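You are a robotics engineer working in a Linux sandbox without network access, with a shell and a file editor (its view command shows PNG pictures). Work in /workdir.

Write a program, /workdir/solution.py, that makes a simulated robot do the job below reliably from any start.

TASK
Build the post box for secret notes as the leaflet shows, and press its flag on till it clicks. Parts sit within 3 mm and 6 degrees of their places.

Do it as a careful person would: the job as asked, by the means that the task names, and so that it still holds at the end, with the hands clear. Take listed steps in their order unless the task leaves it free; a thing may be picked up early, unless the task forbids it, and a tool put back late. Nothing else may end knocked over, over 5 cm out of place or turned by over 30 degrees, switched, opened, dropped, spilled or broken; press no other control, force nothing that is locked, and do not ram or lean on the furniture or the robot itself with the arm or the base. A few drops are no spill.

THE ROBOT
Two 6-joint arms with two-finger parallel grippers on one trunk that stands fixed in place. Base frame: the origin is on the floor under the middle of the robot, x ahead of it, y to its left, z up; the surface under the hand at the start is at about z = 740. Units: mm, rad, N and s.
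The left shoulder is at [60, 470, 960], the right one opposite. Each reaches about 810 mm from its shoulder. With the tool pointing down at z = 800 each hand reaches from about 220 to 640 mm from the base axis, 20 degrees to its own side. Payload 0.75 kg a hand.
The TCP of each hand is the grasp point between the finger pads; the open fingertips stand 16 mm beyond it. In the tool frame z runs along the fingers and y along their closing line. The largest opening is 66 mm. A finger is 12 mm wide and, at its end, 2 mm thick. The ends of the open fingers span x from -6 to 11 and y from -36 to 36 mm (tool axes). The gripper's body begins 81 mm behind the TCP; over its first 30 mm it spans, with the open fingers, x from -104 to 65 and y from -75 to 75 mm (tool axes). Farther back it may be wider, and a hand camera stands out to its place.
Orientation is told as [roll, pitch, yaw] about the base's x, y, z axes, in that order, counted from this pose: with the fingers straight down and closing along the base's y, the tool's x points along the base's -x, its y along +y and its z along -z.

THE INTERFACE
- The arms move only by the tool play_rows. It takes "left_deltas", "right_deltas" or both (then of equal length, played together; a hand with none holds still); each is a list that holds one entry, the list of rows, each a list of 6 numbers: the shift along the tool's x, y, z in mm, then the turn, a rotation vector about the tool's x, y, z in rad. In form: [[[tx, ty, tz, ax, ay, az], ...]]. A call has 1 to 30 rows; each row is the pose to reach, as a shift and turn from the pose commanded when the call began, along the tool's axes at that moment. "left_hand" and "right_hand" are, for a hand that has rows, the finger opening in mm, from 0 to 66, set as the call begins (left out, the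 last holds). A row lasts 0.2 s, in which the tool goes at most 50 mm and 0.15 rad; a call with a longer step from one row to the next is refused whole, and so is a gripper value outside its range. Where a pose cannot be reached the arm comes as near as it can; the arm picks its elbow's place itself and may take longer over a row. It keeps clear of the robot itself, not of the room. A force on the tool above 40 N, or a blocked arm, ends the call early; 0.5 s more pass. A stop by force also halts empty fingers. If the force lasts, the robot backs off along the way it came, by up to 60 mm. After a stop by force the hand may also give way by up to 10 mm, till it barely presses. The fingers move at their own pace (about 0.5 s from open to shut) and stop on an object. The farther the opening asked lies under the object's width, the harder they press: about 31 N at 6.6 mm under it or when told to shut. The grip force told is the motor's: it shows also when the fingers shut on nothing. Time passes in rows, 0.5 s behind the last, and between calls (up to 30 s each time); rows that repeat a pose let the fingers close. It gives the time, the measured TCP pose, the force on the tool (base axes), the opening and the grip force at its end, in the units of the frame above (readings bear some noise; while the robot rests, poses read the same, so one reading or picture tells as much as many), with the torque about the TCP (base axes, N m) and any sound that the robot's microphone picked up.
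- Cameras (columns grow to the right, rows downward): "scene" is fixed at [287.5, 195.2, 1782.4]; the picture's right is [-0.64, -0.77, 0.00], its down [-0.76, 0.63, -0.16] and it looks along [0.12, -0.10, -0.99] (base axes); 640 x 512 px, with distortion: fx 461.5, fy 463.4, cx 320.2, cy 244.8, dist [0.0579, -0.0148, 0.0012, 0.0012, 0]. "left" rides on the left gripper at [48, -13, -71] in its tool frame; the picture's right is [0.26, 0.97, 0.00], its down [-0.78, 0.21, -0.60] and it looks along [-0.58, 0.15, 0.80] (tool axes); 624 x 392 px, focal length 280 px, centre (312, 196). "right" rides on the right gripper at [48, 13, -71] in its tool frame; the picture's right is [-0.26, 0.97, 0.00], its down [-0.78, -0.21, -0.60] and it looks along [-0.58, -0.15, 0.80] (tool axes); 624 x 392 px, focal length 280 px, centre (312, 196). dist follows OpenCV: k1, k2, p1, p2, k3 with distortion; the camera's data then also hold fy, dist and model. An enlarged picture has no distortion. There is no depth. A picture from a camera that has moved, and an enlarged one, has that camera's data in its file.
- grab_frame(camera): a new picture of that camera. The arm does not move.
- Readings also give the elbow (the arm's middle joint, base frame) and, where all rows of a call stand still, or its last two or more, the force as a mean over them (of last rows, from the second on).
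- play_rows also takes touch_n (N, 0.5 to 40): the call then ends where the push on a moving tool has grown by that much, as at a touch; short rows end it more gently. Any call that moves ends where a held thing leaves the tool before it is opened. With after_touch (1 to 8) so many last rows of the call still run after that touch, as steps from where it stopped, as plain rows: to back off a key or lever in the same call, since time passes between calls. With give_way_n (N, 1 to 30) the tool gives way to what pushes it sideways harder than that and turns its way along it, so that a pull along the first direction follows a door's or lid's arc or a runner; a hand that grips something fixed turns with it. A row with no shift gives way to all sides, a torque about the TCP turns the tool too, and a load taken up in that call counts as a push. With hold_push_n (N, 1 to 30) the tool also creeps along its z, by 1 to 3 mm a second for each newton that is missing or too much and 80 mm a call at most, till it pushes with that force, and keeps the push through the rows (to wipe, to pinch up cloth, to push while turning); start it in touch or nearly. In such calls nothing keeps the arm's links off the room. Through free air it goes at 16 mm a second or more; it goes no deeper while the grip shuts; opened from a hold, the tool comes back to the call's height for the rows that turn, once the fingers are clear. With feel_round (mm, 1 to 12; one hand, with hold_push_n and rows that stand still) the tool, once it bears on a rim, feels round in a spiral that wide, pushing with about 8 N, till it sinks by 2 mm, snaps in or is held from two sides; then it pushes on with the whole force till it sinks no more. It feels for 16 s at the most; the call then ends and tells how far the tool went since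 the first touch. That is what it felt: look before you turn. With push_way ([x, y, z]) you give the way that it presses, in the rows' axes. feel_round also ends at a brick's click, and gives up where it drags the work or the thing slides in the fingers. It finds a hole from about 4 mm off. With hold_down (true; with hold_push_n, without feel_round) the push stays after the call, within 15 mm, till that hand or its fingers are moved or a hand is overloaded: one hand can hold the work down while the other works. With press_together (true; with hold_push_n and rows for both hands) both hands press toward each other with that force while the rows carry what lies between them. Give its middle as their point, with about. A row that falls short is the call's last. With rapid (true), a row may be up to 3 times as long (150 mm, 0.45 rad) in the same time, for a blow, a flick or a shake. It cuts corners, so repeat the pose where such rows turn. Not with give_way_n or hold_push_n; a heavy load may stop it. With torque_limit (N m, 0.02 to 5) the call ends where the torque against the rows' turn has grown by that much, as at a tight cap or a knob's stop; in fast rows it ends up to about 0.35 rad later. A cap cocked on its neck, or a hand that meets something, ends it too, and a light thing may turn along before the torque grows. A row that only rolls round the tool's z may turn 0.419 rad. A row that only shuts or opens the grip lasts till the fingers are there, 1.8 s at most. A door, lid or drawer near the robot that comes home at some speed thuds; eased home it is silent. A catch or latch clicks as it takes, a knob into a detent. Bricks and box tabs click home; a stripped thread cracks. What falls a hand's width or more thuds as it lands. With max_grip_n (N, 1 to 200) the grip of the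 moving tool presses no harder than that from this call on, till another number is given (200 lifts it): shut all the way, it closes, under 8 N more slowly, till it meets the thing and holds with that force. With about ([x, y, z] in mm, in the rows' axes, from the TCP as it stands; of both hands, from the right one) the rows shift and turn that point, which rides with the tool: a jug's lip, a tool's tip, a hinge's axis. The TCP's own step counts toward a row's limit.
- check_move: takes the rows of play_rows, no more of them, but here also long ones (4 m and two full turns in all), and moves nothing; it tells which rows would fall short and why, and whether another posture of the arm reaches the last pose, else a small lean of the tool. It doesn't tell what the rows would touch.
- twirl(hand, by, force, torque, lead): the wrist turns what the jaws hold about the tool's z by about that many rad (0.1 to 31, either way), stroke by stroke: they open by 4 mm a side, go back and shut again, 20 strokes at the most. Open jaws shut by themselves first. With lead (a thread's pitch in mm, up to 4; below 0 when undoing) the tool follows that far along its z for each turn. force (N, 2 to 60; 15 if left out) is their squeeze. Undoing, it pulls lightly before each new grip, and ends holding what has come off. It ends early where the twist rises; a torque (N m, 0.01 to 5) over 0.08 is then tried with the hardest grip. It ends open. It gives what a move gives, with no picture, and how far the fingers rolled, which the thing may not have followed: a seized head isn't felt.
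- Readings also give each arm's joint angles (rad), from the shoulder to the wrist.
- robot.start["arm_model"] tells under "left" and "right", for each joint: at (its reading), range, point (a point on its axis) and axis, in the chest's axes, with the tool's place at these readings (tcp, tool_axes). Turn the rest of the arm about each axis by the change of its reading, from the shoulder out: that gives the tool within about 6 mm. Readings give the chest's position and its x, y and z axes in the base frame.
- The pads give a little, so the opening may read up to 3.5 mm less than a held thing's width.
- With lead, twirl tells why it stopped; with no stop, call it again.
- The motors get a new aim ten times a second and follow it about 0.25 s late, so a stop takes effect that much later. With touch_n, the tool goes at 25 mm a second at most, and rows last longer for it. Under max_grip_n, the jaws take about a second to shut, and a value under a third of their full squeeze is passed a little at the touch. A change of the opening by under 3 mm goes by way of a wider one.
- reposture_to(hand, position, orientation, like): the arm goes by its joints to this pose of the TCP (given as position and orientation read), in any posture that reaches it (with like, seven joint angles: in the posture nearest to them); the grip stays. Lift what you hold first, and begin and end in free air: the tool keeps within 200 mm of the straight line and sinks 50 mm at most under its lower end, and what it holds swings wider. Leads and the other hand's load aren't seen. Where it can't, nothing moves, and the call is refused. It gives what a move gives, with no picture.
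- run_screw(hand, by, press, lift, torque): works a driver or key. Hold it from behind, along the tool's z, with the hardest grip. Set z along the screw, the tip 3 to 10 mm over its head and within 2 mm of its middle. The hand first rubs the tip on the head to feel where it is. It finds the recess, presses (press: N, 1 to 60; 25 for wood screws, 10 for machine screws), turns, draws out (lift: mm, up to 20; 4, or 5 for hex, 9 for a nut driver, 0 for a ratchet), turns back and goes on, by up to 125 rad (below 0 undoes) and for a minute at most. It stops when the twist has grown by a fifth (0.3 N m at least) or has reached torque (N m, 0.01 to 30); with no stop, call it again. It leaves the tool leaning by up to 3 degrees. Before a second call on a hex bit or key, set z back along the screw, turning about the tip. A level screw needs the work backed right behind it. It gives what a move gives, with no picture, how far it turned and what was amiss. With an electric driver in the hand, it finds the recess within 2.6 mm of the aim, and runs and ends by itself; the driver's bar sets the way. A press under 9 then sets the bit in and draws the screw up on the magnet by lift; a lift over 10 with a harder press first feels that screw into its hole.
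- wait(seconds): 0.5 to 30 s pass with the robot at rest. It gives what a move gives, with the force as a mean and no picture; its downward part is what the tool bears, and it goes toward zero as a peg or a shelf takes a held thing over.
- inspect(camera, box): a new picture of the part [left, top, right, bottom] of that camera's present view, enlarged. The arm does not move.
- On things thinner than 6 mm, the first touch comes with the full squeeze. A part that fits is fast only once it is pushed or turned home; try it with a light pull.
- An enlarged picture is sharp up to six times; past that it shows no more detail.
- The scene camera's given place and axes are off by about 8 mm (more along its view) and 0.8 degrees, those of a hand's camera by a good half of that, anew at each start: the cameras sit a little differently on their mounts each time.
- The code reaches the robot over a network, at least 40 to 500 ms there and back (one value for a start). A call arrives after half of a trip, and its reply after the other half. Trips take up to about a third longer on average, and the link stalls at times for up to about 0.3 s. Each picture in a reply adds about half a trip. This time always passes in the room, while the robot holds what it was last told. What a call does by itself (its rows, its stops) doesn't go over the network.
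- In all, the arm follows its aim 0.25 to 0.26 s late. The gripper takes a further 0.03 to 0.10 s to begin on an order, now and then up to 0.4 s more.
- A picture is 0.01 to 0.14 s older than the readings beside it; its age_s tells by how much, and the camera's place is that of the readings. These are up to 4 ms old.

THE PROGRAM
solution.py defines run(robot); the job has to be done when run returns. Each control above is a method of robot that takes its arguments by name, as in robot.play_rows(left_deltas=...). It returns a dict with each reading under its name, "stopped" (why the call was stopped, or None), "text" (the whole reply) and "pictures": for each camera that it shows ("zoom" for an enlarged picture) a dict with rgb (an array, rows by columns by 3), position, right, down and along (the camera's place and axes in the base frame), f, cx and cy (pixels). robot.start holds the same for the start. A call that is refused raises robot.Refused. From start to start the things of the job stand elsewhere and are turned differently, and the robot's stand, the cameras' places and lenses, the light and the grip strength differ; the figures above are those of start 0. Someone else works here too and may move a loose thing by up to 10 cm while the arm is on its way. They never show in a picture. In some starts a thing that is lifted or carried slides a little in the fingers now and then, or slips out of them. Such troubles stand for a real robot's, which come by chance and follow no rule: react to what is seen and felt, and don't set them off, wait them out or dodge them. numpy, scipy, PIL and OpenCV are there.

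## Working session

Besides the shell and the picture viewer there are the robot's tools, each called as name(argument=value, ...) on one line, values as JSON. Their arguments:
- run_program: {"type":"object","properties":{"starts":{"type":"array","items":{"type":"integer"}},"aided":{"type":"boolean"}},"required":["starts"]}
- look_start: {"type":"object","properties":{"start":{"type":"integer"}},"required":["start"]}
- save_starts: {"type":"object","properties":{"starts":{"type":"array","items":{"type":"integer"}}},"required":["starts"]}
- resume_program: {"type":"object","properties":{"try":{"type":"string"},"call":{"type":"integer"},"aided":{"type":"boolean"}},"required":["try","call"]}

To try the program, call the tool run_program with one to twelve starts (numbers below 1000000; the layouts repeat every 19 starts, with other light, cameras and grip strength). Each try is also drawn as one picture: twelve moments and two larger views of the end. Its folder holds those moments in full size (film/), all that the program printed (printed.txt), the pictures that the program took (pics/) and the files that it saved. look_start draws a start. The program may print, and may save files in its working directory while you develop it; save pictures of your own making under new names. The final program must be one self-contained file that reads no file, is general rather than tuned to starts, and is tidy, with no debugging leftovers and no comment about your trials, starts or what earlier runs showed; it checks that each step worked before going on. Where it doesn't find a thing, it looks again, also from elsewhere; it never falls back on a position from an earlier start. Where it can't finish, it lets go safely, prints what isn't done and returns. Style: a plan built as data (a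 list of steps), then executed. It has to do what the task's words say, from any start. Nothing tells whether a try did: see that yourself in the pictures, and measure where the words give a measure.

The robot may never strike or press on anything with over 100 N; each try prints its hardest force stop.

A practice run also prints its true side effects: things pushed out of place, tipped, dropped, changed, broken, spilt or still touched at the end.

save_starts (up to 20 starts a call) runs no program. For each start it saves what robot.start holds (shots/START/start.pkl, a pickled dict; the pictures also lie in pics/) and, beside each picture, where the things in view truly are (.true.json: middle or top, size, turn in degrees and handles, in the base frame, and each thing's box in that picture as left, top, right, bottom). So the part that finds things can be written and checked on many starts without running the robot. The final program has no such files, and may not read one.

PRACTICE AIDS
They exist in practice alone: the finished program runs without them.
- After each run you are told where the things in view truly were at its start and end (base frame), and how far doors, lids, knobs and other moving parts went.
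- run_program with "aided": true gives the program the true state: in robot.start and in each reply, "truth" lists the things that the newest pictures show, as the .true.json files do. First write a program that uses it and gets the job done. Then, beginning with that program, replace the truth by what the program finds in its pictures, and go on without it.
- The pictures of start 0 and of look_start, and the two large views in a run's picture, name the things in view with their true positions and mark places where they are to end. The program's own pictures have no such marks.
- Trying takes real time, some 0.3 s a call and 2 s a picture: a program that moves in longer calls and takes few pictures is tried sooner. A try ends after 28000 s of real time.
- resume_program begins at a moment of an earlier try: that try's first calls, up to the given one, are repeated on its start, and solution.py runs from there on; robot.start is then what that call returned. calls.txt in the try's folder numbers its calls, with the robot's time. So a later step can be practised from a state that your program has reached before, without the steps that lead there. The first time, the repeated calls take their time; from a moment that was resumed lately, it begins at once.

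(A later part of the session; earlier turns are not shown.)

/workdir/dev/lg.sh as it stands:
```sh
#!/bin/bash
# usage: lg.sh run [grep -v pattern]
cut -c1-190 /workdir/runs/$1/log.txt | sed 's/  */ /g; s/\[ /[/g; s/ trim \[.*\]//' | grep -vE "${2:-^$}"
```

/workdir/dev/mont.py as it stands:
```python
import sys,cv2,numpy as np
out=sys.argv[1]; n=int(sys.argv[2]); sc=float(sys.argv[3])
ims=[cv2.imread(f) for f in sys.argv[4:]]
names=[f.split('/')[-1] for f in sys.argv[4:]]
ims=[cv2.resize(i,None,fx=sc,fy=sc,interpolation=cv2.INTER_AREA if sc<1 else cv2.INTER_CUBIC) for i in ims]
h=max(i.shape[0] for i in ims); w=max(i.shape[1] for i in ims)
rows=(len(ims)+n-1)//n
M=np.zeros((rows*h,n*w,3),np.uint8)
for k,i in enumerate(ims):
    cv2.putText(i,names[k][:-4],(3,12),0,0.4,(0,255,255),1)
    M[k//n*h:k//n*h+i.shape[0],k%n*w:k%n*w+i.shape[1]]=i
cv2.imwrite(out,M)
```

run_program(starts=[140,141,142,143,144,145,146,147,148,149])

```text
start 140: the program ran to its end; ended at 1271 s after 597 calls; force stops 0; side effects: none; picture: runs/038_start140/film.png
truly, at the start (base frame, mm): post box base middle [480.0, 84.0, 750.0], turned 31.0 degrees; grooved post middle [302.0, 251.0, 785.0], turned -86.0 degrees; grooved post middle [400.0, 379.0, 785.0], turned -12.0 degrees; grooved post middle [361.0, 248.0, 785.0], turned -114.0 degrees; grooved post middle [423.0, 326.0, 785.0], turned -147.0 degrees; slotted wall middle [378.0, -55.0, 783.0], turned -90.0 degrees; plywood wall middle [454.0, -55.0, 783.0], turned -90.0 degrees; plywood wall middle [416.0, -55.0, 783.0], turned -90.0 degrees; plywood wall middle [492.0, -55.0, 783.0], turned -90.0 degrees; post box roof middle [550.0, 320.0, 765.0], turned -138.0 degrees; flag middle [548.0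, -160.0, 769.0], turned 168.0 degrees; note bundle middle [445.0, -295.0, 748.0], turned -6.0 degrees; pink mailer left inner wall middle [413.0, -404.0, 741.0], turned to 0.0 degrees (shut 90.0, open 0.0)
truly, at the end (base frame, mm): post box base middle [341.0, 70.0, 750.0], turned 20.0 degrees; grooved post middle [316.0, 16.0, 791.0], turned 21.0 degrees; grooved post middle [365.0, 124.0, 791.0], turned -70.0 degrees; grooved post middle [287.0, 95.0, 791.0], turned -70.0 degrees; grooved post middle [394.0, 46.0, 791.0], turned 110.0 degrees; slotted wall middle [378.0, -55.0, 783.0], turned -90.0 degrees; plywood wall middle [458.0, -56.0, 783.0], turned -90.0 degrees; plywood wall middle [416.0, -55.0, 783.0], turned -90.0 degrees; plywood wall middle [492.0, -55.0, 783.0], turned -90.0 degrees; post box roof middle [550.0, 320.0, 765.0], turned -138.0 degrees; flag middle [548.0, -160.0, 769.0], turned 168.0 degrees; pink mailer left front ear middle [330.0, -472.0, 741.0], turned to -0.0 degrees (shut 90.0, open 0.0); pink mailer left outer wall middle [413.0, -466.0, 741.0], turned to -0.0 degrees (shut 90.0, open 0.0); pink mailer front wall middle [329.0, -580.0, 741.0], turned to 0.0 degrees (shut 90.0, open 0.0); pink mailer left wall top middle [413.0, -435.0, 741.0], turned to 0.0 degrees (shut 90.0, open 0.0); stick-on wax seal middle [462.0, 555.0, 787.0], turned -90.0 degrees
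truly, parts that move: pink mailer left inner wall turns from 90 (shut) to 0 (open) degrees: 0 at the start, 0 to 0 on the way, 0 at the end; creased sheet right corner turns from -180 (shut) to 0 (open) degrees: -16 at the start, -16 to -16 on the way, -16 at the end; creased sheet front flap turns from 180 (shut) to 0 (open) degrees: 17.9 at the start, 17.9 to 17.9 on the way, 17.9 at the end; pink mailer left front ear turns from 90 (shut) to 0 (open) degrees: -0 at the start, -0 to -0 on the way, -0 at the end; pink mailer front wall turns from 90 (shut) to 0 (open) degrees: 0 at the start, 0 to 0 on the way, 0 at the end; pink mailer left outer wall turns from 90 (shut) to 0 (open) degrees: -0 at the start, -0 to -0 on the way, -0 at the end; pink mailer left wall top turns from 90 (shut) to 0 (open) degrees: 0 at the start, 0 to 0 on the way, 0 at the end

start 141: the program ran to its end; ended at 1018 s after 505 calls; force stops 0; side effects: none; picture: runs/038_start141/film.png
truly, at the start (base frame, mm): post box base middle [512.0, -119.0, 750.0], turned 61.0 degrees; grooved post middle [321.0, 36.0, 785.0], turned -71.0 degrees; grooved post middle [364.0, 171.0, 785.0], turned -6.0 degrees; grooved post middle [377.0, 64.0, 785.0], turned -75.0 degrees; grooved post middle [417.0, 135.0, 785.0], turned -153.0 degrees; slotted wall middle [378.0, -255.0, 783.0], turned -90.0 degrees; plywood wall middle [454.0, -255.0, 783.0], turned -90.0 degrees; plywood wall middle [416.0, -255.0, 783.0], turned -90.0 degrees; plywood wall middle [492.0, -255.0, 783.0], turned -90.0 degrees; post box roof middle [576.0, 80.0, 765.0], turned -59.0 degrees; flag middle [310.0, -266.0, 769.0], turned -60.0 degrees; note bundle middle [445.0, -495.0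, 748.0], turned -6.0 degrees; stick-on wax seal middle [462.0, 355.0, 787.0], turned -90.0 degrees; seal holder middle [493.0, 355.0, 762.0], turned -90.0 degrees
truly, at the end (base frame, mm): post box base middle [326.0, 0.0, 750.0], turned 96.0 degrees; grooved post middle [372.0, -38.0, 791.0], turned 95.0 degrees; grooved post middle [288.0, -46.0, 791.0], turned 5.0 degrees; grooved post middle [280.0, 38.0, 791.0], turned -84.0 degrees; grooved post middle [364.0, 46.0, 791.0], turned -174.0 degrees; slotted wall middle [378.0, -255.0, 783.0], turned -90.0 degrees; plywood wall middle [454.0, -255.0, 783.0], turned -90.0 degrees; plywood wall middle [416.0, -255.0, 783.0], turned -90.0 degrees; plywood wall middle [492.0, -255.0, 783.0], turned -90.0 degrees; post box roof middle [576.0, 80.0, 765.0], turned -59.0 degrees; flag middle [310.0, -266.0, 769.0], turned -60.0 degrees; creased sheet right corner middle [392.0, 463.0, 751.0], turned to -16.0 degrees (shut -180.0, open 0.0); note bundle middle [445.0, -495.0, 748.0], turned -6.0 degrees; creased sheet front flap middle [409.0, 580.0, 750.0], turned to 17.9 degrees (shut 180.0, open 0.0); stick-on wax seal middle [462.0, 355.0, 787.0], turned -90.0 degrees; pink mailer left inner wall middle [413.0, -604.0, 741.0], turned to 0.0 degrees (shut 90.0, open 0.0)
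truly, parts that move: creased sheet right corner turns from -180 (shut) to 0 (open) degrees: -16 at the start, -16 to -16 on the way, -16 at the end; creased sheet front flap turns from 180 (shut) to 0 (open) degrees: 17.9 at the start, 17.9 to 17.9 on the way, 17.9 at the end; pink mailer left inner wall turns from 90 (shut) to 0 (open) degrees: 0 at the start, 0 to 0 on the way, 0 at the end; pink mailer left wall top turns from 90 (shut) to 0 (open) degrees: 0 at the start, 0 to 0 on the way, 0 at the end; pink mailer left front ear turns from 90 (shut) to 0 (open) degrees: -0 at the start, -0 to -0 on the way, -0 at the end; pink mailer left outer wall turns from 90 (shut) to 0 (open) degrees: -0 at the start, -0 to -0 on the way, -0 at the end

start 142: the program ran to its end; ended at 1394 s after 571 calls; force stops 0; side effects: none; picture: runs/038_start142/film.png
truly, at the start (base frame, mm): post box base middle [348.0, -10.0, 750.0], turned 180.0 degrees; grooved post middle [302.0, 152.0, 785.0], turned -96.0 degrees; grooved post middle [267.0, 200.0, 785.0], turned 17.0 degrees; grooved post middle [489.0, 133.0, 785.0], turned -82.0 degrees; grooved post middle [343.0, 204.0, 785.0], turned -158.0 degrees; slotted wall middle [328.0, -155.0, 783.0], turned -90.0 degrees; plywood wall middle [404.0, -155.0, 783.0], turned -90.0 degrees; plywood wall middle [366.0, -155.0, 783.0], turned -90.0 degrees; plywood wall middle [442.0, -155.0, 783.0], turned -90.0 degrees; post box roof middle [477.0, 316.0, 765.0], turned -168.0 degrees; flag middle [507.0, 15.0, 769.0], turned -121.0 degrees; note bundle middle [395.0, -395.0, 748.0], turned -6.0 degrees; stick-on wax seal middle [412.0, 455.0, 787.0], turned -90.0 degrees; seal holder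 middle [443.0, 455.0, 762.0], turned -90.0 degrees; leaflet middle [704.0, -15.0, 873.0], turned -98.0 degrees; pink mailer left inner wall middle [363.0, -504.0, 741.0], turned to 0.0 degrees (shut 90.0, open 0.0)
truly, at the end (base frame, mm): post box base middle [348.0, -11.0, 750.0], turned 179.0 degrees; grooved post middle [264.0, -5.0, 750.0], turned 11.0 degrees; grooved post middle [305.0, -52.0, 791.0], turned -2.0 degrees; grooved post middle [391.0, 30.0, 791.0], turned -91.0 degrees; grooved post middle [307.0, 32.0, 791.0], turned -91.0 degrees; slotted wall middle [328.0, -155.0, 783.0], turned -90.0 degrees; plywood wall middle [404.0, -155.0, 783.0], turned -90.0 degrees; plywood wall middle [366.0, -155.0, 783.0], turned -90.0 degrees; plywood wall middle [442.0, -155.0, 783.0], turned -90.0 degrees; post box roof middle [477.0, 316.0, 765.0], turned -168.0 degrees; flag middle [507.0, 15.0, 769.0], turned -121.0 degrees; stick-on wax seal middle [412.0, 455.0, 787.0], turned -90.0 degrees; creased sheet right corner middle [342.0, 563.0, 751.0], turned to -16.0 degrees (shut -180.0, open 0.0); pink mailer left inner wall middle [363.0, -504.0, 741.0], turned to 0.0 degrees (shut 90.0, open 0.0); pink mailer left wall top middle [363.0, -535.0, 741.0], turned to 0.0 degrees (shut 90.0, open 0.0); pink mailer left front ear middle [280.0, -572.0, 741.0], turned to -0.0 degrees (shut 90.0, open 0.0)
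truly, parts that move: pink mailer left inner wall turns from 90 (shut) to 0 (open) degrees: 0 at the start, 0 to 0 on the way, 0 at the end; creased sheet right corner turns from -180 (shut) to 0 (open) degrees: -16 at the start, -16 to -16 on the way, -16 at the end; creased sheet front flap turns from 180 (shut) to 0 (open) degrees: 17.9 at the start, 17.9 to 17.9 on the way, 17.9 at the end; pink mailer left wall top turns from 90 (shut) to 0 (open) degrees: 0 at the start, 0 to 0 on the way, 0 at the end; pink mailer left outer wall turns from 90 (shut) to 0 (open) degrees: -0 at the start, -0 to -0 on the way, -0 at the end; pink mailer left back ear turns from 90 (shut) to 0 (open) degrees: 0 at the start, 0 to 0 on the way, 0 at the end; pink mailer left front ear turns from 90 (shut) to 0 (open) degrees: -0 at the start, -0 to -0 on the way, -0 at the end; pink mailer left lid wing turns from 90 (shut) to 0 (open) degrees: 0 at the start, 0 to 0 on the way, 0 at the end

start 143: the program ran to its end; ended at 3915 s after 1727 calls; force stops 0; side effects: wj post is still touched; wj post is still touched; picture: runs/038_start143/film.png
truly, at the start (base frame, mm): post box base middle [561.0, 122.0, 750.0], turned -174.0 degrees; grooved post middle [317.0, 290.0, 785.0], turned -60.0 degrees; grooved post middle [381.0, 311.0, 785.0], turned 10.0 degrees; grooved post middle [303.0, 175.0, 785.0], turned -87.0 degrees; grooved post middle [439.0, 310.0, 785.0], turned 174.0 degrees; slotted wall middle [378.0, -55.0, 783.0], turned -90.0 degrees; plywood wall middle [454.0, -55.0, 783.0], turned -90.0 degrees; plywood wall middle [416.0, -55.0, 783.0], turned -90.0 degrees; plywood wall middle [492.0, -55.0, 783.0], turned -90.0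 degrees; post box roof middle [578.0, 356.0, 765.0], turned 13.0 degrees; flag middle [421.0, 69.0, 769.0], turned -49.0 degrees; stick-on wax seal middle [462.0, 555.0, 787.0], turned -90.0 degrees; seal holder middle [493.0, 555.0, 762.0], turned -90.0 degrees; note bundle middle [445.0, -295.0, 748.0], turned -6.0 degrees; creased sheet right corner middle [392.0, 663.0, 751.0], turned to -16.0 degrees (shut -180.0, open 0.0); pink mailer left inner wall middle [413.0, -404.0, 741.0], turned to 0.0 degrees (shut 90.0, open 0.0)
truly, at the end (base frame, mm): post box base middle [314.0, 288.0, 750.0], turned 119.0 degrees; grooved post middle [90.0, 89.0, 150.0], turned -79.0 degrees; grooved post middle [496.0, 119.0, 785.0], turned 60.0 degrees; grooved post middle [132.0, 27.0, 150.0], turned 65.0 degrees; grooved post middle [495.0, 214.0, 785.0], turned 179.0 degrees; slotted wall middle [378.0, -55.0, 783.0], turned -90.0 degrees; plywood wall middle [454.0, -55.0, 783.0], turned -90.0 degrees; plywood wall middle [416.0, -55.0, 783.0], turned -90.0 degrees; plywood wall middle [492.0, -55.0, 783.0], turned -90.0 degrees; post box roof middle [577.0, 361.0, 765.0], turned 17.0 degrees; flag middle [322.0, 196.0, 746.0], turned -70.0 degrees; pink mailer left front ear middle [330.0, -472.0, 741.0], turned to -0.0 degrees (shut 90.0, open 0.0); stick-on wax seal middle [462.0, 555.0, 787.0], turned -90.0 degrees; pink mailer front wall middle [329.0, -580.0, 741.0], turned to 0.0 degrees (shut 90.0, open 0.0); pink mailer left outer wall middle [413.0, -465.0, 741.0], turned to -0.0 degrees (shut 90.0, open 0.0); pink mailer left wall top middle [413.0, -435.0, 741.0], turned to 0.0 degrees (shut 90.0, open 0.0)
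truly, parts that move: creased sheet right corner turns from -180 (shut) to 0 (open) degrees: -16 at the start, -16 to -16 on the way, -16 at the end; pink mailer left inner wall turns from 90 (shut) to 0 (open) degrees: 0 at the start, 0 to 0 on the way, 0 at the end; creased sheet front flap turns from 180 (shut) to 0 (open) degrees: 17.9 at the start, 17.9 to 17.9 on the way, 17.9 at the end; pink mailer left front ear turns from 90 (shut) to 0 (open) degrees: -0 at the start, -0 to -0 on the way, -0 at the end; pink mailer front wall turns from 90 (shut) to 0 (open) degrees: 0 at the start, 0 to 0 on the way, 0 at the end; pink mailer left outer wall turns from 90 (shut) to 0 (open) degrees: -0 at the start, -0 to -0 on the way, -0 at the end; pink mailer left wall top turns from 90 (shut) to 0 (open) degrees: 0 at the start, 0 to 0 on the way, 0 at the end

start 144: the program ran to its end; ended at 673 s after 356 calls; force stops 0; side effects: none; picture: runs/038_start144/film.png
truly, at the start (base frame, mm): post box base middle [344.0, -35.0, 750.0], turned -2.0 degrees; grooved post middle [378.0, 74.0, 785.0], turned -107.0 degrees; grooved post middle [323.0, 142.0, 785.0], turned -20.0 degrees; grooved post middle [436.0, -39.0, 785.0], turned -94.0 degrees; grooved post middle [336.0, 93.0, 785.0], turned -148.0 degrees; slotted wall middle [378.0, -255.0, 783.0], turned -90.0 degrees; plywood wall middle [454.0, -255.0, 783.0], turned -90.0 degrees; plywood wall middle [416.0, -255.0, 783.0], turned -90.0 degrees; plywood wall middle [492.0, -255.0, 783.0], turned -90.0 degrees; post box roof middle [542.0, 74.0, 765.0], turned 94.0 degrees; flag middle [308.0, -229.0, 769.0], turned 112.0 degrees; note bundle middle [445.0, -495.0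, 748.0], turned -6.0 degrees; pink mailer left inner wall middle [413.0, -604.0, 741.0], turned to 0.0 degrees (shut 90.0, open 0.0); stick-on wax seal middle [462.0, 355.0, 787.0], turned -90.0 degrees
truly, at the end (base frame, mm): post box base middle [345.0, -34.0, 750.0], turned -1.0 degrees; grooved post middle [302.0, -75.0, 791.0], turned -1.0 degrees; grooved post middle [304.0, 8.0, 791.0], turned -91.0 degrees; grooved post middle [386.0, -77.0, 791.0], turned 89.0 degrees; grooved post middle [388.0, 6.0, 791.0], turned 179.0 degrees; slotted wall middle [378.0, -255.0, 783.0], turned -90.0 degrees; plywood wall middle [454.0, -255.0, 783.0], turned -90.0 degrees; plywood wall middle [416.0, -255.0, 783.0], turned -90.0 degrees; plywood wall middle [492.0, -255.0, 783.0], turned -90.0 degrees; post box roof middle [542.0, 74.0, 765.0], turned 94.0 degrees; flag middle [308.0, -229.0, 769.0], turned 112.0 degrees; creased sheet right corner middle [392.0, 463.0, 751.0], turned to -16.0 degrees (shut -180.0, open 0.0); creased sheet front flap middle [409.0, 580.0, 750.0], turned to 17.9 degrees (shut 180.0, open 0.0); stick-on wax seal middle [462.0, 355.0, 787.0], turned -90.0 degrees; note bundle middle [445.0, -495.0, 748.0], turned -6.0 degrees; pink mailer left inner wall middle [413.0, -604.0, 741.0], turned to 0.0 degrees (shut 90.0, open 0.0)
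truly, parts that move: pink mailer left inner wall turns from 90 (shut) to 0 (open) degrees: 0 at the start, 0 to 0 on the way, 0 at the end; creased sheet right corner turns from -180 (shut) to 0 (open) degrees: -16 at the start, -16 to -16 on the way, -16 at the end; creased sheet front flap turns from 180 (shut) to 0 (open) degrees: 17.9 at the start, 17.9 to 17.9 on the way, 17.9 at the end; pink mailer left wall top turns from 90 (shut) to 0 (open) degrees: 0 at the start, 0 to 0 on the way, 0 at the end; pink mailer left front ear turns from 90 (shut) to 0 (open) degrees: -0 at the start, -0 to -0 on the way, -0 at the end; pink mailer left outer wall turns from 90 (shut) to 0 (open) degrees: -0 at the start, -0 to -0 on the way, -0 at the end; pink mailer left lid wing turns from 90 (shut) to 0 (open) degrees: 0 at the start, 0 to 0 on the way, 0 at the end; pink mailer left back ear turns from 90 (shut) to 0 (open) degrees: 0 at the start, 0 to 0 on the way, 0 at the end

start 145: the program ran to its end; ended at 1422 s after 665 calls; force stops 0; side effects: none; picture: runs/038_start145/film.png
truly, at the start (base frame, mm): post box base middle [369.0, -93.0, 750.0], turned -124.0 degrees; grooved post middle [334.0, 29.0, 785.0], turned -100.0 degrees; grooved post middle [350.0, 160.0, 785.0], turned -5.0 degrees; grooved post middle [405.0, 60.0, 785.0], turned -85.0 degrees; grooved post middle [337.0, 110.0, 785.0], turned -174.0 degrees; slotted wall middle [378.0, -255.0, 783.0], turned -90.0 degrees; plywood wall middle [454.0, -255.0, 783.0], turned -90.0 degrees; plywood wall middle [416.0, -255.0, 783.0], turned -90.0 degrees; plywood wall middle [492.0, -255.0, 783.0], turned -90.0 degrees; post box roof middle [617.0, 146.0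, 765.0], turned -81.0 degrees; flag middle [526.0, 39.0, 769.0], turned -19.0 degrees; stick-on wax seal middle [462.0, 355.0, 787.0], turned -90.0 degrees; seal holder middle [493.0, 355.0, 762.0], turned -90.0 degrees; creased sheet right corner middle [392.0, 463.0, 751.0], turned to -16.0 degrees (shut -180.0, open 0.0); note bundle middle [445.0, -495.0, 748.0], turned -6.0 degrees
truly, at the end (base frame, mm): post box base middle [329.0, 1.0, 750.0], turned -90.0 degrees; grooved post middle [287.0, -41.0, 791.0], turned 0.0 degrees; grooved post middle [371.0, 43.0, 791.0], turned -179.0 degrees; grooved post middle [371.0, -41.0, 791.0], turned -179.0 degrees; grooved post middle [287.0, 43.0, 791.0], turned -90.0 degrees; slotted wall middle [378.0, -255.0, 783.0], turned -90.0 degrees; plywood wall middle [454.0, -255.0, 783.0], turned -90.0 degrees; plywood wall middle [416.0, -255.0, 783.0], turned -90.0 degrees; plywood wall middle [492.0, -255.0, 783.0], turned -90.0 degrees; post box roof middle [617.0, 146.0, 765.0], turned -81.0 degrees; flag middle [526.0, 39.0, 769.0], turned -19.0 degrees; creased sheet right corner middle [392.0, 463.0, 751.0], turned to -16.0 degrees (shut -180.0, open 0.0); note bundle middle [445.0, -495.0, 748.0], turned -6.0 degrees; stick-on wax seal middle [462.0, 356.0, 787.0], turned -91.0 degrees; creased sheet front flap middle [409.0, 580.0, 750.0], turned to 17.9 degrees (shut 180.0, open 0.0); pink mailer left inner wall middle [413.0, -604.0, 741.0], turned to 0.0 degrees (shut 90.0, open 0.0)
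truly, parts that move: creased sheet right corner turns from -180 (shut) to 0 (open) degrees: -16 at the start, -16 to -16 on the way, -16 at the end; creased sheet front flap turns from 180 (shut) to 0 (open) degrees: 17.9 at the start, 17.9 to 17.9 on the way, 17.9 at the end; pink mailer left inner wall turns from 90 (shut) to 0 (open) degrees: 0 at the start, 0 to 0 on the way, 0 at the end; pink mailer left wall top turns from 90 (shut) to 0 (open) degrees: 0 at the start, 0 to 0 on the way, 0 at the end; pink mailer left front ear turns from 90 (shut) to 0 (open) degrees: -0 at the start, -0 to -0 on the way, -0 at the end; pink mailer left outer wall turns from 90 (shut) to 0 (open) degrees: -0 at the start, -0 to -0 on the way, -0 at the end

start 146: the program ran to its end; ended at 1602 s after 810 calls; force stops 0; side effects: wj post on the floor; picture: runs/038_start146/film.png
truly, at the start (base frame, mm): post box base middle [493.0, -125.0, 750.0], turned 91.0 degrees; grooved post middle [326.0, 72.0, 785.0], turned -72.0 degrees; grooved post middle [290.0, 9.0, 785.0], turned -21.0 degrees; grooved post middle [562.0, 30.0, 785.0], turned -119.0 degrees; grooved post middle [438.0, 155.0, 785.0], turned -162.0 degrees; slotted wall middle [378.0, -255.0, 783.0], turned -90.0 degrees; plywood wall middle [454.0, -255.0, 783.0], turned -90.0 degrees; plywood wall middle [416.0, -255.0, 783.0], turned -90.0 degrees; plywood wall middle [492.0, -255.0, 783.0], turned -90.0 degrees; post box roof middle [550.0, 133.0, 765.0], turned 86.0 degrees; flag middle [568.0, -289.0, 769.0], turned 145.0 degrees; note bundle middle [445.0, -495.0, 748.0], turned -6.0 degrees; leaflet middle [741.0, -119.0, 873.0], turned -91.0 degrees; pink mailer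 left inner wall middle [413.0, -604.0, 741.0], turned to 0.0 degrees (shut 90.0, open 0.0); stick-on wax seal middle [462.0, 355.0, 787.0], turned -90.0 degrees; pink mailer left wall top middle [413.0, -635.0, 741.0], turned to 0.0 degrees (shut 90.0, open 0.0)
truly, at the end (base frame, mm): post box base middle [355.0, -76.0, 750.0], turned 102.0 degrees; grooved post middle [270.0, 4.0, 10.0], turned 179.0 degrees; grooved post middle [316.0, -338.0, 785.0], turned -60.0 degrees; grooved post middle [562.0, 30.0, 785.0], turned -119.0 degrees; grooved post middle [295.0, 39.0, 750.0], turned 161.0 degrees; slotted wall middle [378.0, -255.0, 783.0], turned -90.0 degrees; plywood wall middle [454.0, -255.0, 783.0], turned -90.0 degrees; plywood wall middle [416.0, -255.0, 783.0], turned -90.0 degrees; plywood wall middle [492.0, -255.0, 783.0], turned -90.0 degrees; post box roof middle [550.0, 133.0, 765.0], turned 86.0 degrees; flag middle [568.0, -289.0, 769.0], turned 145.0 degrees; creased sheet right corner middle [392.0, 463.0, 751.0], turned to -16.0 degrees (shut -180.0, open 0.0); stick-on wax seal middle [462.0, 355.0, 787.0], turned -90.0 degrees; creased sheet front flap middle [409.0, 580.0, 750.0], turned to 17.9 degrees (shut 180.0, open 0.0); note bundle middle [462.0, -509.0, 748.0], turned 11.0 degrees; pink mailer left inner wall middle [413.0, -604.0, 741.0], turned to 0.0 degrees (shut 90.0, open 0.0)
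truly, parts that move: pink mailer left inner wall turns from 90 (shut) to 0 (open) degrees: 0 at the start, 0 to 0 on the way, 0 at the end; pink mailer left wall top turns from 90 (shut) to 0 (open) degrees: 0 at the start, 0 to 0 on the way, 0 at the end; creased sheet right corner turns from -180 (shut) to 0 (open) degrees: -16 at the start, -16 to -16 on the way, -16 at the end; creased sheet front flap turns from 180 (shut) to 0 (open) degrees: 17.9 at the start, 17.9 to 17.9 on the way, 17.9 at the end; pink mailer left front ear turns from 90 (shut) to 0 (open) degrees: -0 at the start, -0 to -0 on the way, -0 at the end; pink mailer left outer wall turns from 90 (shut) to 0 (open) degrees: -0 at the start, -0 to -0 on the way, -0 at the end

start 147: the program ran to its end; ended at 904 s after 431 calls; force stops 0; side effects: none; picture: runs/038_start147/film.png
truly, at the start (base frame, mm): post box base middle [538.0, -38.0, 750.0], turned 147.0 degrees; grooved post middle [396.0, 64.0, 785.0], turned -122.0 degrees; grooved post middle [412.0, 126.0, 785.0], turned -3.0 degrees; grooved post middle [546.0, 102.0, 785.0], turned -113.0 degrees; grooved post middle [357.0, 99.0, 785.0], turned 179.0 degrees; slotted wall middle [428.0, -205.0, 783.0], turned -90.0 degrees; plywood wall middle [504.0, -205.0, 783.0], turned -90.0 degrees; plywood wall middle [466.0, -205.0, 783.0], turned -90.0 degrees; plywood wall middle [542.0, -205.0, 783.0], turned -90.0 degrees; post box roof middle [642.0, 225.0, 765.0], turned -116.0 degrees; flag middle [658.0, -210.0, 769.0], turned -143.0 degrees; note bundle middle [495.0, -445.0, 748.0], turned -6.0 degrees
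truly, at the end (base frame, mm): post box base middle [380.0, -52.0, 750.0], turned 180.0 degrees; grooved post middle [422.0, -10.0, 791.0], turned -91.0 degrees; grooved post middle [408.0, 200.0, 785.0], turned 1.0 degrees; grooved post middle [546.0, 102.0, 785.0], turned -113.0 degrees; grooved post middle [326.0, -26.0, 770.0], turned -121.0 degrees; slotted wall middle [428.0, -205.0, 783.0], turned -90.0 degrees; plywood wall middle [504.0, -205.0, 783.0], turned -90.0 degrees; plywood wall middle [466.0, -205.0, 783.0], turned -90.0 degrees; plywood wall middle [542.0, -205.0, 783.0], turned -90.0 degrees; post box roof middle [642.0, 225.0, 765.0], turned -116.0 degrees; flag middle [658.0, -210.0, 769.0], turned -143.0 degrees; creased sheet right corner middle [442.0, 513.0, 751.0], turned to -16.0 degrees (shut -180.0, open 0.0); pink mailer left front ear middle [380.0, -622.0, 741.0], turned to -0.0 degrees (shut 90.0, open 0.0); pink mailer left inner wall middle [463.0, -554.0, 741.0], turned to 0.0 degrees (shut 90.0, open 0.0); note bundle middle [495.0, -445.0, 748.0], turned -6.0 degrees; pink mailer left wall top middle [463.0, -585.0, 741.0], turned to 0.0 degrees (shut 90.0, open 0.0)
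truly, parts that move: creased sheet right corner turns from -180 (shut) to 0 (open) degrees: -16 at the start, -16 to -16 on the way, -16 at the end; creased sheet front flap turns from 180 (shut) to 0 (open) degrees: 17.9 at the start, 17.9 to 17.9 on the way, 17.9 at the end; pink mailer left front ear turns from 90 (shut) to 0 (open) degrees: -0 at the start, -0 to -0 on the way, -0 at the end; pink mailer left inner wall turns from 90 (shut) to 0 (open) degrees: 0 at the start, 0 to 0 on the way, 0 at the end; pink mailer left wall top turns from 90 (shut) to 0 (open) degrees: 0 at the start, 0 to 0 on the way, 0 at the end; pink mailer left outer wall turns from 90 (shut) to 0 (open) degrees: -0 at the start, -0 to -0 on the way, -0 at the end; creased sheet hem turns from 180 (shut) to 0 (open) degrees: 20 at the start, 20 to 20 on the way, 20 at the end; pink mailer left back ear turns from 90 (shut) to 0 (open) degrees: 0 at the start, 0 to 0 on the way, 0 at the end

start 148: the program ran to its end; ended at 804 s after 396 calls; force stops 0; side effects: none; picture: runs/038_start148/film.png
truly, at the start (base frame, mm): post box base middle [515.0, -101.0, 750.0], turned 69.0 degrees; grooved post middle [393.0, 16.0, 785.0], turned -112.0 degrees; grooved post middle [429.0, 60.0, 785.0], turned -18.0 degrees; grooved post middle [495.0, 69.0, 785.0], turned -91.0 degrees; grooved post middle [497.0, 153.0, 785.0], turned -178.0 degrees; slotted wall middle [428.0, -255.0, 783.0], turned -90.0 degrees; plywood wall middle [504.0, -255.0, 783.0], turned -90.0 degrees; plywood wall middle [466.0, -255.0, 783.0], turned -90.0 degrees; plywood wall middle [542.0, -255.0, 783.0], turned -90.0 degrees; post box roof middle [601.0, 104.0, 765.0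], turned 67.0 degrees; flag middle [636.0, -194.0, 769.0], turned 36.0 degrees; note bundle middle [495.0, -495.0, 748.0], turned -6.0 degrees; stick-on wax seal middle [512.0, 355.0, 787.0], turned -90.0 degrees; seal holder middle [543.0, 355.0, 762.0], turned -90.0 degrees; pink mailer left inner wall middle [463.0, -604.0, 741.0], turned to 0.0 degrees (shut 90.0, open 0.0); creased sheet right corner middle [442.0, 463.0, 751.0], turned to -16.0 degrees (shut -180.0, open 0.0)
truly, at the end (base frame, mm): post box base middle [369.0, 8.0, 750.0], turned 92.0 degrees; grooved post middle [409.0, 52.0, 791.0], turned -178.0 degrees; grooved post middle [412.0, -32.0, 791.0], turned 92.0 degrees; grooved post middle [325.0, 49.0, 791.0], turned -87.0 degrees; grooved post middle [328.0, -35.0, 791.0], turned 2.0 degrees; slotted wall middle [428.0, -255.0, 783.0], turned -90.0 degrees; plywood wall middle [504.0, -255.0, 783.0], turned -90.0 degrees; plywood wall middle [466.0, -255.0, 783.0], turned -90.0 degrees; plywood wall middle [542.0, -255.0, 783.0], turned -90.0 degrees; post box roof middle [601.0, 104.0, 765.0], turned 67.0 degrees; flag middle [636.0, -194.0, 769.0], turned 36.0 degrees; creased sheet right corner middle [442.0, 463.0, 751.0], turned to -16.0 degrees (shut -180.0, open 0.0); creased sheet front flap middle [459.0, 580.0, 750.0], turned to 17.9 degrees (shut 180.0, open 0.0); stick-on wax seal middle [512.0, 355.0, 787.0], turned -90.0 degrees; note bundle middle [495.0, -495.0, 748.0], turned -6.0 degrees; pink mailer left inner wall middle [463.0, -604.0, 741.0], turned to 0.0 degrees (shut 90.0, open 0.0)
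truly, parts that move: pink mailer left inner wall turns from 90 (shut) to 0 (open) degrees: 0 at the start, 0 to 0 on the way, 0 at the end; creased sheet right corner turns from -180 (shut) to 0 (open) degrees: -16 at the start, -16 to -16 on the way, -16 at the end; creased sheet front flap turns from 180 (shut) to 0 (open) degrees: 17.9 at the start, 17.9 to 17.9 on the way, 17.9 at the end; pink mailer left front ear turns from 90 (shut) to 0 (open) degrees: -0 at the start, -0 to -0 on the way, -0 at the end; pink mailer left wall top turns from 90 (shut) to 0 (open) degrees: 0 at the start, 0 to 0 on the way, 0 at the end; pink mailer left outer wall turns from 90 (shut) to 0 (open) degrees: -0 at the start, -0 to -0 on the way, -0 at the end; creased sheet left corner turns from -180 (shut) to 0 (open) degrees: -16 at the start, -16 to -16 on the way, -16 at the end

start 149: the program ran to its end; ended at 1253 s after 594 calls; force stops 0; side effects: wj post is still touched; picture: runs/038_start149/film.png
truly, at the start (base frame, mm): post box base middle [425.0, 33.0, 750.0], turned -23.0 degrees; grooved post middle [285.0, 88.0, 785.0], turned -51.0 degrees; grooved post middle [480.0, 182.0, 785.0], turned 24.0 degrees; grooved post middle [373.0, 184.0, 785.0], turned -55.0 degrees; grooved post middle [499.0, 235.0, 785.0], turned -162.0 degrees; slotted wall middle [378.0, -155.0, 783.0], turned -90.0 degrees; plywood wall middle [454.0, -155.0, 783.0], turned -90.0 degrees; plywood wall middle [416.0, -155.0, 783.0], turned -90.0 degrees; plywood wall middle [492.0, -155.0, 783.0], turned -90.0 degrees; post box roof middle [594.0, 249.0, 765.0], turned 4.0 degrees; flag middle [572.0, 120.0, 769.0], turned 38.0 degrees; stick-on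 wax seal middle [462.0, 455.0, 787.0], turned -90.0 degrees; note bundle middle [445.0, -395.0, 748.0], turned -6.0 degrees; seal holder middle [493.0, 455.0, 762.0], turned -90.0 degrees; creased sheet right corner middle [392.0, 563.0, 751.0], turned to -16.0 degrees (shut -180.0, open 0.0); pink mailer left inner wall middle [413.0, -504.0, 741.0], turned to 0.0 degrees (shut 90.0, open 0.0)
truly, at the end (base frame, mm): post box base middle [327.0, -30.0, 750.0], turned -2.0 degrees; grooved post middle [368.0, -73.0, 791.0], turned 88.0 degrees; grooved post middle [110.0, -39.0, 150.0], turned 109.0 degrees; grooved post middle [284.0, -71.0, 791.0], turned -2.0 degrees; grooved post middle [517.0, 307.0, 750.0], turned 175.0 degrees; slotted wall middle [378.0, -155.0, 783.0], turned -90.0 degrees; plywood wall middle [454.0, -155.0, 783.0], turned -90.0 degrees; plywood wall middle [416.0, -155.0, 783.0], turned -90.0 degrees; plywood wall middle [492.0, -155.0, 783.0], turned -90.0 degrees; post box roof middle [594.0, 249.0, 765.0], turned 4.0 degrees; flag middle [572.0, 120.0, 769.0], turned 38.0 degrees; stick-on wax seal middle [463.0, 455.0, 787.0], turned -91.0 degrees; creased sheet right corner middle [392.0, 563.0, 751.0], turned to -16.0 degrees (shut -180.0, open 0.0); pink mailer left front ear middle [330.0, -572.0, 741.0], turned to -0.0 degrees (shut 90.0, open 0.0); pink mailer left inner wall middle [413.0, -504.0, 741.0], turned to 0.0 degrees (shut 90.0, open 0.0); pink mailer left wall top middle [413.0, -535.0, 741.0], turned to 0.0 degrees (shut 90.0, open 0.0)
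truly, parts that move: creased sheet right corner turns from -180 (shut) to 0 (open) degrees: -16 at the start, -16 to -16 on the way, -16 at the end; pink mailer left inner wall turns from 90 (shut) to 0 (open) degrees: 0 at the start, 0 to 0 on the way, 0 at the end; creased sheet front flap turns from 180 (shut) to 0 (open) degrees: 17.9 at the start, 17.9 to 17.9 on the way, 17.9 at the end; pink mailer left wall top turns from 90 (shut) to 0 (open) degrees: 0 at the start, 0 to 0 on the way, 0 at the end; pink mailer left outer wall turns from 90 (shut) to 0 (open) degrees: -0 at the start, -0 to -0 on the way, -0 at the end; pink mailer left back ear turns from 90 (shut) to 0 (open) degrees: 0 at the start, 0 to 0 on the way, 0 at the end; pink mailer left front ear turns from 90 (shut) to 0 (open) degrees: -0 at the start, -0 to -0 on the way, -0 at the end
```

```bash
cd /workdir; for s in 140 141 142 143 144 145 146 147 148 149; do echo "== $s"; dev/lg.sh 038_start$s | grep -E "^DROP|foot|righting|^[a-zA-Z]" | grep -v "slipped out" | sed -E 's/^ ?[0-9]+ [0-9]+ //; s/\.[0-9]+//g; s/stand the (\w+) post in the base/\1/' | cut -c1-100 | uniq -c | sed 's/^ *1 //' | head -22; done
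```

```text
== 140
DROP post [358 240 855] 5 36
foot [349 220 859] [361 245 750] [390 330 750]
righting left post [0. 0. 45.] 90
righting left post [0. 0. 62.] 90
DROP post [312 41 850] 22 28
foot [313 17 832] [313 39 850] [313 39 760]
foot [552 81 750. ] [551 81 750] [506 159 749]
righting left post [0. 0. 62.] 10
righting left post [0. 0. 45.] 77
righting left post [0. 0. 76.] 69
DROP post [411 185 855] 11 22
foot [403 124 857. ] [376 189 750] [316 256 749]
righting left post [0. 0. 62.] 77
DROP post [392 43 817 ] 34 36
foot [392. 44 776] [397 53 771] [454 -15 768]
righting left post [0. 0. 76.] 60
The post box is built.
real time 1253 cpu 195
== 141
first: the fingers missed the base
DROP post [343 -54 853] 17 34
foot [349 -76 854] [343 -53 850] [343 -53 760]
righting right post [0. 0. 76.] 0
DROP post [373 57 784] 1 36
DROP post [283 -48 782] 38 37
third: harness: it did not drop
DROP post [293 -16 855] 10 15
foot [282 -50 816] [297 -21 852] [297 -20 762]
righting right post [0. 0. 62.] 10
The post box is built.
real time 1086 cpu 182
== 142
DROP post [374 -17 856] 29 37
foot [392 -40 855] [279 -47 750. ] [263 40 749]
DROP post [361 125 856] 11 28
foot [279 -47 750. ] [280 -47 750] [264 40 750]
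foot [369 89. 856] [368 122 751] [455 99 751]
righting left post [0. 0. 45.] 69
DROP post [483 125 858] 5 26
foot [280 -47 750] [397 -49 747] [398 -50 837]
foot [457 99 859] [264 40 749] [280 -48 749]
righting right post [0. 0. 62.] 10
DROP post [346 86 856] 27 41
foot [264 40 749] [302 71 770] [351 -3 770]
foot [359 72 856] [373 137 750] [463 145 750]
righting left post [0. 0. 45.] 60
righting right post [0. 0. 76.] 69
The post box is built.
real time 1348 cpu 242
== 143
DROP flag [395 182 857] 21 32
DROP post [303 72 856] 16 26
      2 first: can't find the post
foot [303 46 855] [312 292 740] [312 292 830]
DROP post [326 82 855] 20 28
foot [309 294 740. ] [312 291 741] [312 291 831]
foot [304 35 856] [328 80 760] [328 80 850]
righting left post [0. 0. 76.] 0
DROP post [299 23 816] 25 27
foot [309 294 740. ] [375 313 740] [376 312 830]
foot [297 23 776] [277 100 747] [279 101 837]
righting left post [0. 0. 62.] 10
second: the post doesn't stand where it was put
foot [373 315 740. ] [375 313 740] [376 313 830]
DROP post [547 270 855] 26 32
foot [565 266 836] [501 183 782] [424 230 776]
second: can't find the post
foot [501 183 782] [471 201 769] [536 263 777]
righting left post [0. 0. 62.] 52
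second: the post doesn't sit right
foot [230 89 740. ] [448 224 834] [454 235 745]
righting left post [0. 0. 62.] 19
== 144
DROP post [379 73 831] 3 21
DROP post [338 95 784] 1 14
DROP post [398 -74 851] 28 38
foot [394 -77 852] [386 -72 769] [306 -114 769]
righting right post [0. 0. 62.] 69
DROP post [330 139 787] 1 20
The post box is built.
real time 758 cpu 125
== 145
DROP post [314 -62 854] 13 21
foot [313 -95 855] [300 -45 750] [211 -55 749]
righting left post [0. 0. 62.] 90
righting left post [0. 0. 62.] 60
DROP post [394 45 825] 4 31
DROP post [336 63 853] 7 20
foot [344 26 853] [334 51 748] [298 -30 748]
righting left post [0. 0. 76.] 90
second: the post doesn't stand where it was put
DROP post [337 99 861] 13 37
foot [336 80 862. ] [356 64 745 ] [282 13 753]
righting left post [0. 0. 76.] 90
third: the post doesn't stand where it was put
foot [427 186 861] [362 152 748] [327 235 748]
righting left post [0. 0. 76.] 77
third: the post is not where it was
foot [481 179 740. ] [429 250 747. ] [340 262 747]
righting left post [0. 0. 62.] 60
third: the post doesn't stand where it was put
foot [431 260 740. ] [431 304 747] [433 214 747]
righting left post [0. 0. 76.] 90
third: the post doesn't stand where it was put
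== 146
DROP post [346 -23 855] 19 32
foot [359 -25 856] [293 17 749] [208 47 749]
righting right post [0. 0. 45.] 90
righting right post [0. 0. 76.] 90
first: the post doesn't stand where it was put
DROP post [301 -44 854] 8 12
      3 first: can't find the post
DROP post [383 -29 836] 11 14
foot [382 -30 781] [278 -6 749] [305 79 749]
first: can't find the post
Not done: first; stand the second post in the base; stand the third post in the base; stand the four
real time 1862 cpu 562
== 147
DROP post [408 -45 860] 20 31
foot [416 -65 858] [505 -63 749] [546 16 749]
righting right post [0. 0. 62.] 69
DROP post [426 -13 859] 8 12
DROP post [416 62 859] 27 41
foot [417 42 858] [427 32 750] [512 4 750]
righting left post [0. 0. 45.] 77
righting left post [0. 0. 62.] 60
      2 second: the fingers missed the post
second: the post doesn't stand as it seemed to
second: the post is not where it was
      4 second: the fingers missed the post
Not done: second; stand the third post in the base; stand the fourth post in the base; take the hand
real time 985 cpu 173
== 148
DROP post [389 11 780] 1 19
DROP post [426 53 832] 3 28
DROP post [327 -37 781] 37 35
third: harness: it did not drop
DROP post [326 43 803] 12 13
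foot [324 44 781] [326 38 780] [321 123 749]
righting left post [0. 0. 62.] 69
The post box is built.
real time 883 cpu 133
== 149
DROP post [368 12 856] 27 31
foot [369 10 800] [358 0 769] [281 -45 769 ]
righting right post [0. 0. 62.] 77
DROP post [279 -72 779 ] 22 22
second: harness: it did not drop
DROP post [319 -23 856] 12 18
foot [282 -75 837] [284 10 836] [284 10 746]
righting left post [0. 0. 62.] 0
DROP post [500 234 837] 3 16
foot [466 175 861] [510 260 751] [516 350 750]
righting left post [0. 0. 62.] 52
fourth: the fingers met something at the post
foot [510 260 752] [510 261 752] [516 351 752]
righting left post [0. 0. 76.] 52
fourth: the fingers met something at the post
foot [511 260 751] [510 261 752] [516 351 752]
righting left post [0. 0. 76.] 52
fourth: the fingers met something at the post
foot [511 261 752] [510 261. 751] [516 350 751]
righting left post [0. 0. 76.] 52
fourth: the fingers met something at the post
foot [511 261 752] [510 261 752] [516 351 752]
```

```bash
cd /workdir; dev/lg.sh 038_start145 "sink|gauge|sight|clutter| put |ready|tried" | sed -n '/DROP post \[336/,$p' | cut -c1-140 | head -64
```

```text
DROP post [336.31 63.5 853.33] 7 20
 call 224 play_rows heard: thud
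stand the second post in the base: the post slipped out of the fingers
 242 476 v074 fallen 0.90 scene post [322.73 10.07 731.53] [0.4 0.92 -0.02]
 247 506 v076 study 0.67 post [316.43 10.59 748.26] [0.4 0.92 0. ]
 247 506 v077 study 0.66 post [315.6 9.75 746.7 ] [0.39 0.92 0.01]
 247 506 foot [344.83 26.8 853.95] [334.44 51.83 748.35] [298.42 -30.65 748.17]
 247 506 righting left post [0. 0. 76.] 90.0
 249 514 v078 spot 0.80 0.8 [335.58 53.68 749.63] -0.0
 256 523 l down [-1.03 -0.26 -0.67 0.08 0.03 -0.21] F [-1. 0.4 -1. ] w 35.8
 257 525 l closed [-0.38 -1.51 -0.37 -0.28 -0.16 -0.21] F [2.3 -5.3 0.1] w 19.3
 270 553 v079 spot 0.00 0.0 [82666.66 798127.47 1076071.12] 2.9
 272 558 v080 spot 0.00 0.0 [172341.16 815932.65 1097198.75] 2.9
stand the second post in the base: the post doesn't stand where it was put
 281 571 build left post 0.32 [432.13 234.86 740. ] [-42. 42. 6.] [0. 0. 62.] 19.0
 283 587 v089 spot 0.80 0.8 [430.49 238.98 740.14] 1.9
 289 596 l down [0.01 -0.47 -0.5 -0.31 0.03 0.2 ] F [-0.1 -0.3 -1.1] w 35.8
 290 598 l closed [0.39 -0.58 -0.19 -0.28 -0.06 0.11] F [0. 0.9 1.2] w 19.1
 317 646 v093 examine 0.89 0.86 0.89 [0.16 0.24 0.32] [-0.09 0.07 -0.08]
 317 646 slide right [369.49 -95.12 -0.59] [319.57 -70.16 0.01] [57.15 43.5 16. ] 0.02
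 320 664 v094 spot 0.84 0.85 [369.96 -94.89 740.45] 0.0
 328 688 r down [-0.15 0.33 0.17 0. -0.33 0.14] F [1. 1.4 0.9] w 20.3
 329 690 r closed [-0.16 0.42 0.08 0.02 -0.31 0.03] F [-0.9 -1.6 3.6] w 8.8
 332 706 r slid [0.38 -1.41 0.25 -0.06 0.33 -0.19] F [-2. -3.6 0. ] w 8.8
 336 713 v095 spot 0.90 0.88 [318.73 -72.92 739.8 ] -0.9
 336 713 build left post 0.33 [353.27 156.68 740. ] [-42. -42. 6.] [0. 0. 62.] 19.0
 339 731 v096 spot 0.77 0.77 [351.7 162. 738.25] 1.6
 344 740 l down [-0.04 -0.99 -0.14 0. 0.01 0.04] F [1.6 -2.6 -0.8] w 36.0
 345 742 l closed [-0.12 -0.71 -0.15 0.05 0.04 0.05] F [2. -3. -0.1] w 19.0
DROP post [337.89 99.36 861.52] 13 37
 call 348 play_rows heard: thud
stand the third post in the base: the post slipped out of the fingers
 365 758 v107 fallen 0.82 scene post [322. 36.83 723.96] [0.81 0.59 0.05]
 370 788 v109 study 0.61 post [316.79 33.76 745.78] [0.82 0.58 -0.04]
 370 788 v110 study 0.78 post [319.18 38.85 749.48] [0.82 0.56 -0.09]
 370 788 foot [336.04 80.17 862. ] [356.12 64.23 745.5 ] [282.23 13.46 753.46]
 370 788 righting left post [0. 0. 76.] 90.0
 372 793 v111 spot 0.76 0.76 [354.98 64.32 745.02] 0.3
 379 803 l down [-0.1 0.69 -1.52 -0.02 0.02 0.15] F [1.1 1. -1.1] w 36.2
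 380 805 l closed [-0.24 0.52 -0.35 0.17 0.16 0.1 ] F [-0.7 1.8 -0.4] w 19.1
 392 831 v112 spot 0.00 0.0 [104277.73 951392.02 1267951.28] 0.0
 394 834 v113 spot 0.00 0.0 [187028.31 826753.29 1075131.8 ] 2.9
stand the third post in the base: the post doesn't stand where it was put
 402 844 build left post 0.32 [451.58 237.32 740. ] [42. 42. 6.] [0. 0. 62.] 19.0
 404 861 v121 spot 0.84 0.84 [451.51 242.73 738.43] -0.2
 408 869 l down [-0.13 0.27 -0.57 -0.2 0.04 0.11] F [0.9 -0.1 1.2] w 36.0
 409 870 l closed [-0.2 1.05 -1.31 0.06 0.01 0.15] F [0.1 -0.1 3.9] w 19.1
 call 411 play_rows STOPPED stopped in row 12 (left hand): the held thing left the tool; the commanded pose is now the measured one
 call 411 play_rows heard: thud
stand the third post in the base: the post slipped out of the fingers
 428 885 v132 fallen 0.79 scene post [347.21 192.55 737.33] [-0.4 0.92 0. ]
 433 912 v134 study 0.89 post [345.09 194.27 748.75] [-0.4 0.92 0. ]
 433 912 v135 study 0.83 post [345.19 194.28 748.9 ] [-0.4 0.92 0. ]
 433 912 foot [427.37 186.73 861.07] [362.99 152.98 748.74] [327.19 235.55 748.77]
 433 912 righting left post [0. 0. 76.] 77.0
 436 926 v136 spot 0.76 0.76 [361.98 153.04 749.09] 0.0
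 440 932 l down [0.95 -0.45 0.37 -0.08 -0.13 0.06] F [0.8 0.2 -0.8] w 35.9
 441 934 l closed [0.47 0.42 0.28 0.15 -0.02 0.29] F [0.6 0. -0.1] w 19.0
 457 968 v137 spot 0.67 0.67 [481.37 179.67 738.35] 129.3
 457 968 build left post 0.32 [481.37 179.67 740. ] [-42. 42. 6.] [0. 0. 62.] 19.0
 459 979 v138 spot 0.18 0.18 [468.3 166.14 739.99] 3.4
 461 982 v139 spot 0.15 0.15 [468.32 163.02 740.01] 2.7
stand the third post in the base: the post is not where it was
 477 988 v152 fallen 0.79 scene post [394.26 262.56 714.31] [-0.98 0.15 -0.11]
```

```bash
cd /workdir; dev/lg.sh 038_start145 | awk '$1>=441 && $1<=458' | cut -c1-150; sed -n 452,458p runs/038_start145/calls.txt; grep -h "thud" runs/038_start145/log.txt | tr -s ' ' | cut -d' ' -f3 | tr '\n' ' '; cd runs/038_start145; python /workdir/dev/mont.py /workdir/dev/m0.png 3 0.8 v136.jpg v137.jpg v138.jpg v079.jpg v112.jpg v152.jpg
```

```text
 441 934 l closed [0.47 0.42 0.28 0.15 -0.02 0.29] F [0.6 0. -0.1] w 19.0
 446 948 l put [436.57 150.4 831.47] F [-1.8 1.8 2. ] w 19.0
 447 950 l put [436.33 150.41 828.92] F [-1.1 2.2 0.9] w 19.0
 448 952 l put [436.46 150.49 825.25] F [-1.7 4.1 1.7] w 19.0
 449 954 l put [436.53 150.59 822.8 ] F [-2.2 3.4 2.6] w 19.0
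 450 956 l put [436.43 150.89 819.95] F [-3. 2.4 1.9] w 19.0
 451 958 l put [436.26 150.97 817.77] F [-1.6 2.7 2.8] w 19.0
 452 960 l put [436.87 150.28 817.73] F [-2.1 2.2 3.5] w 19.0
 453 962 l put [437.17 150.12 817.47] F [-3.8 2.2 5.4] w 19.0
 457 968 v137 spot 0.67 0.67 [481.37 179.67 738.35] 129.3
 457 968 build left post 0.32 [481.37 179.67 740. ] [-42. 42. 6.] [0. 0. 62.] 19.0
452 960.1 s play_rows
453 962.1 s play_rows
454 963.9 s play_rows
455 966.7 s play_rows
456 968.4 s play_rows
457 968.7 s inspect
458 978.9 s play_rows
67 156 224 348 411 
```

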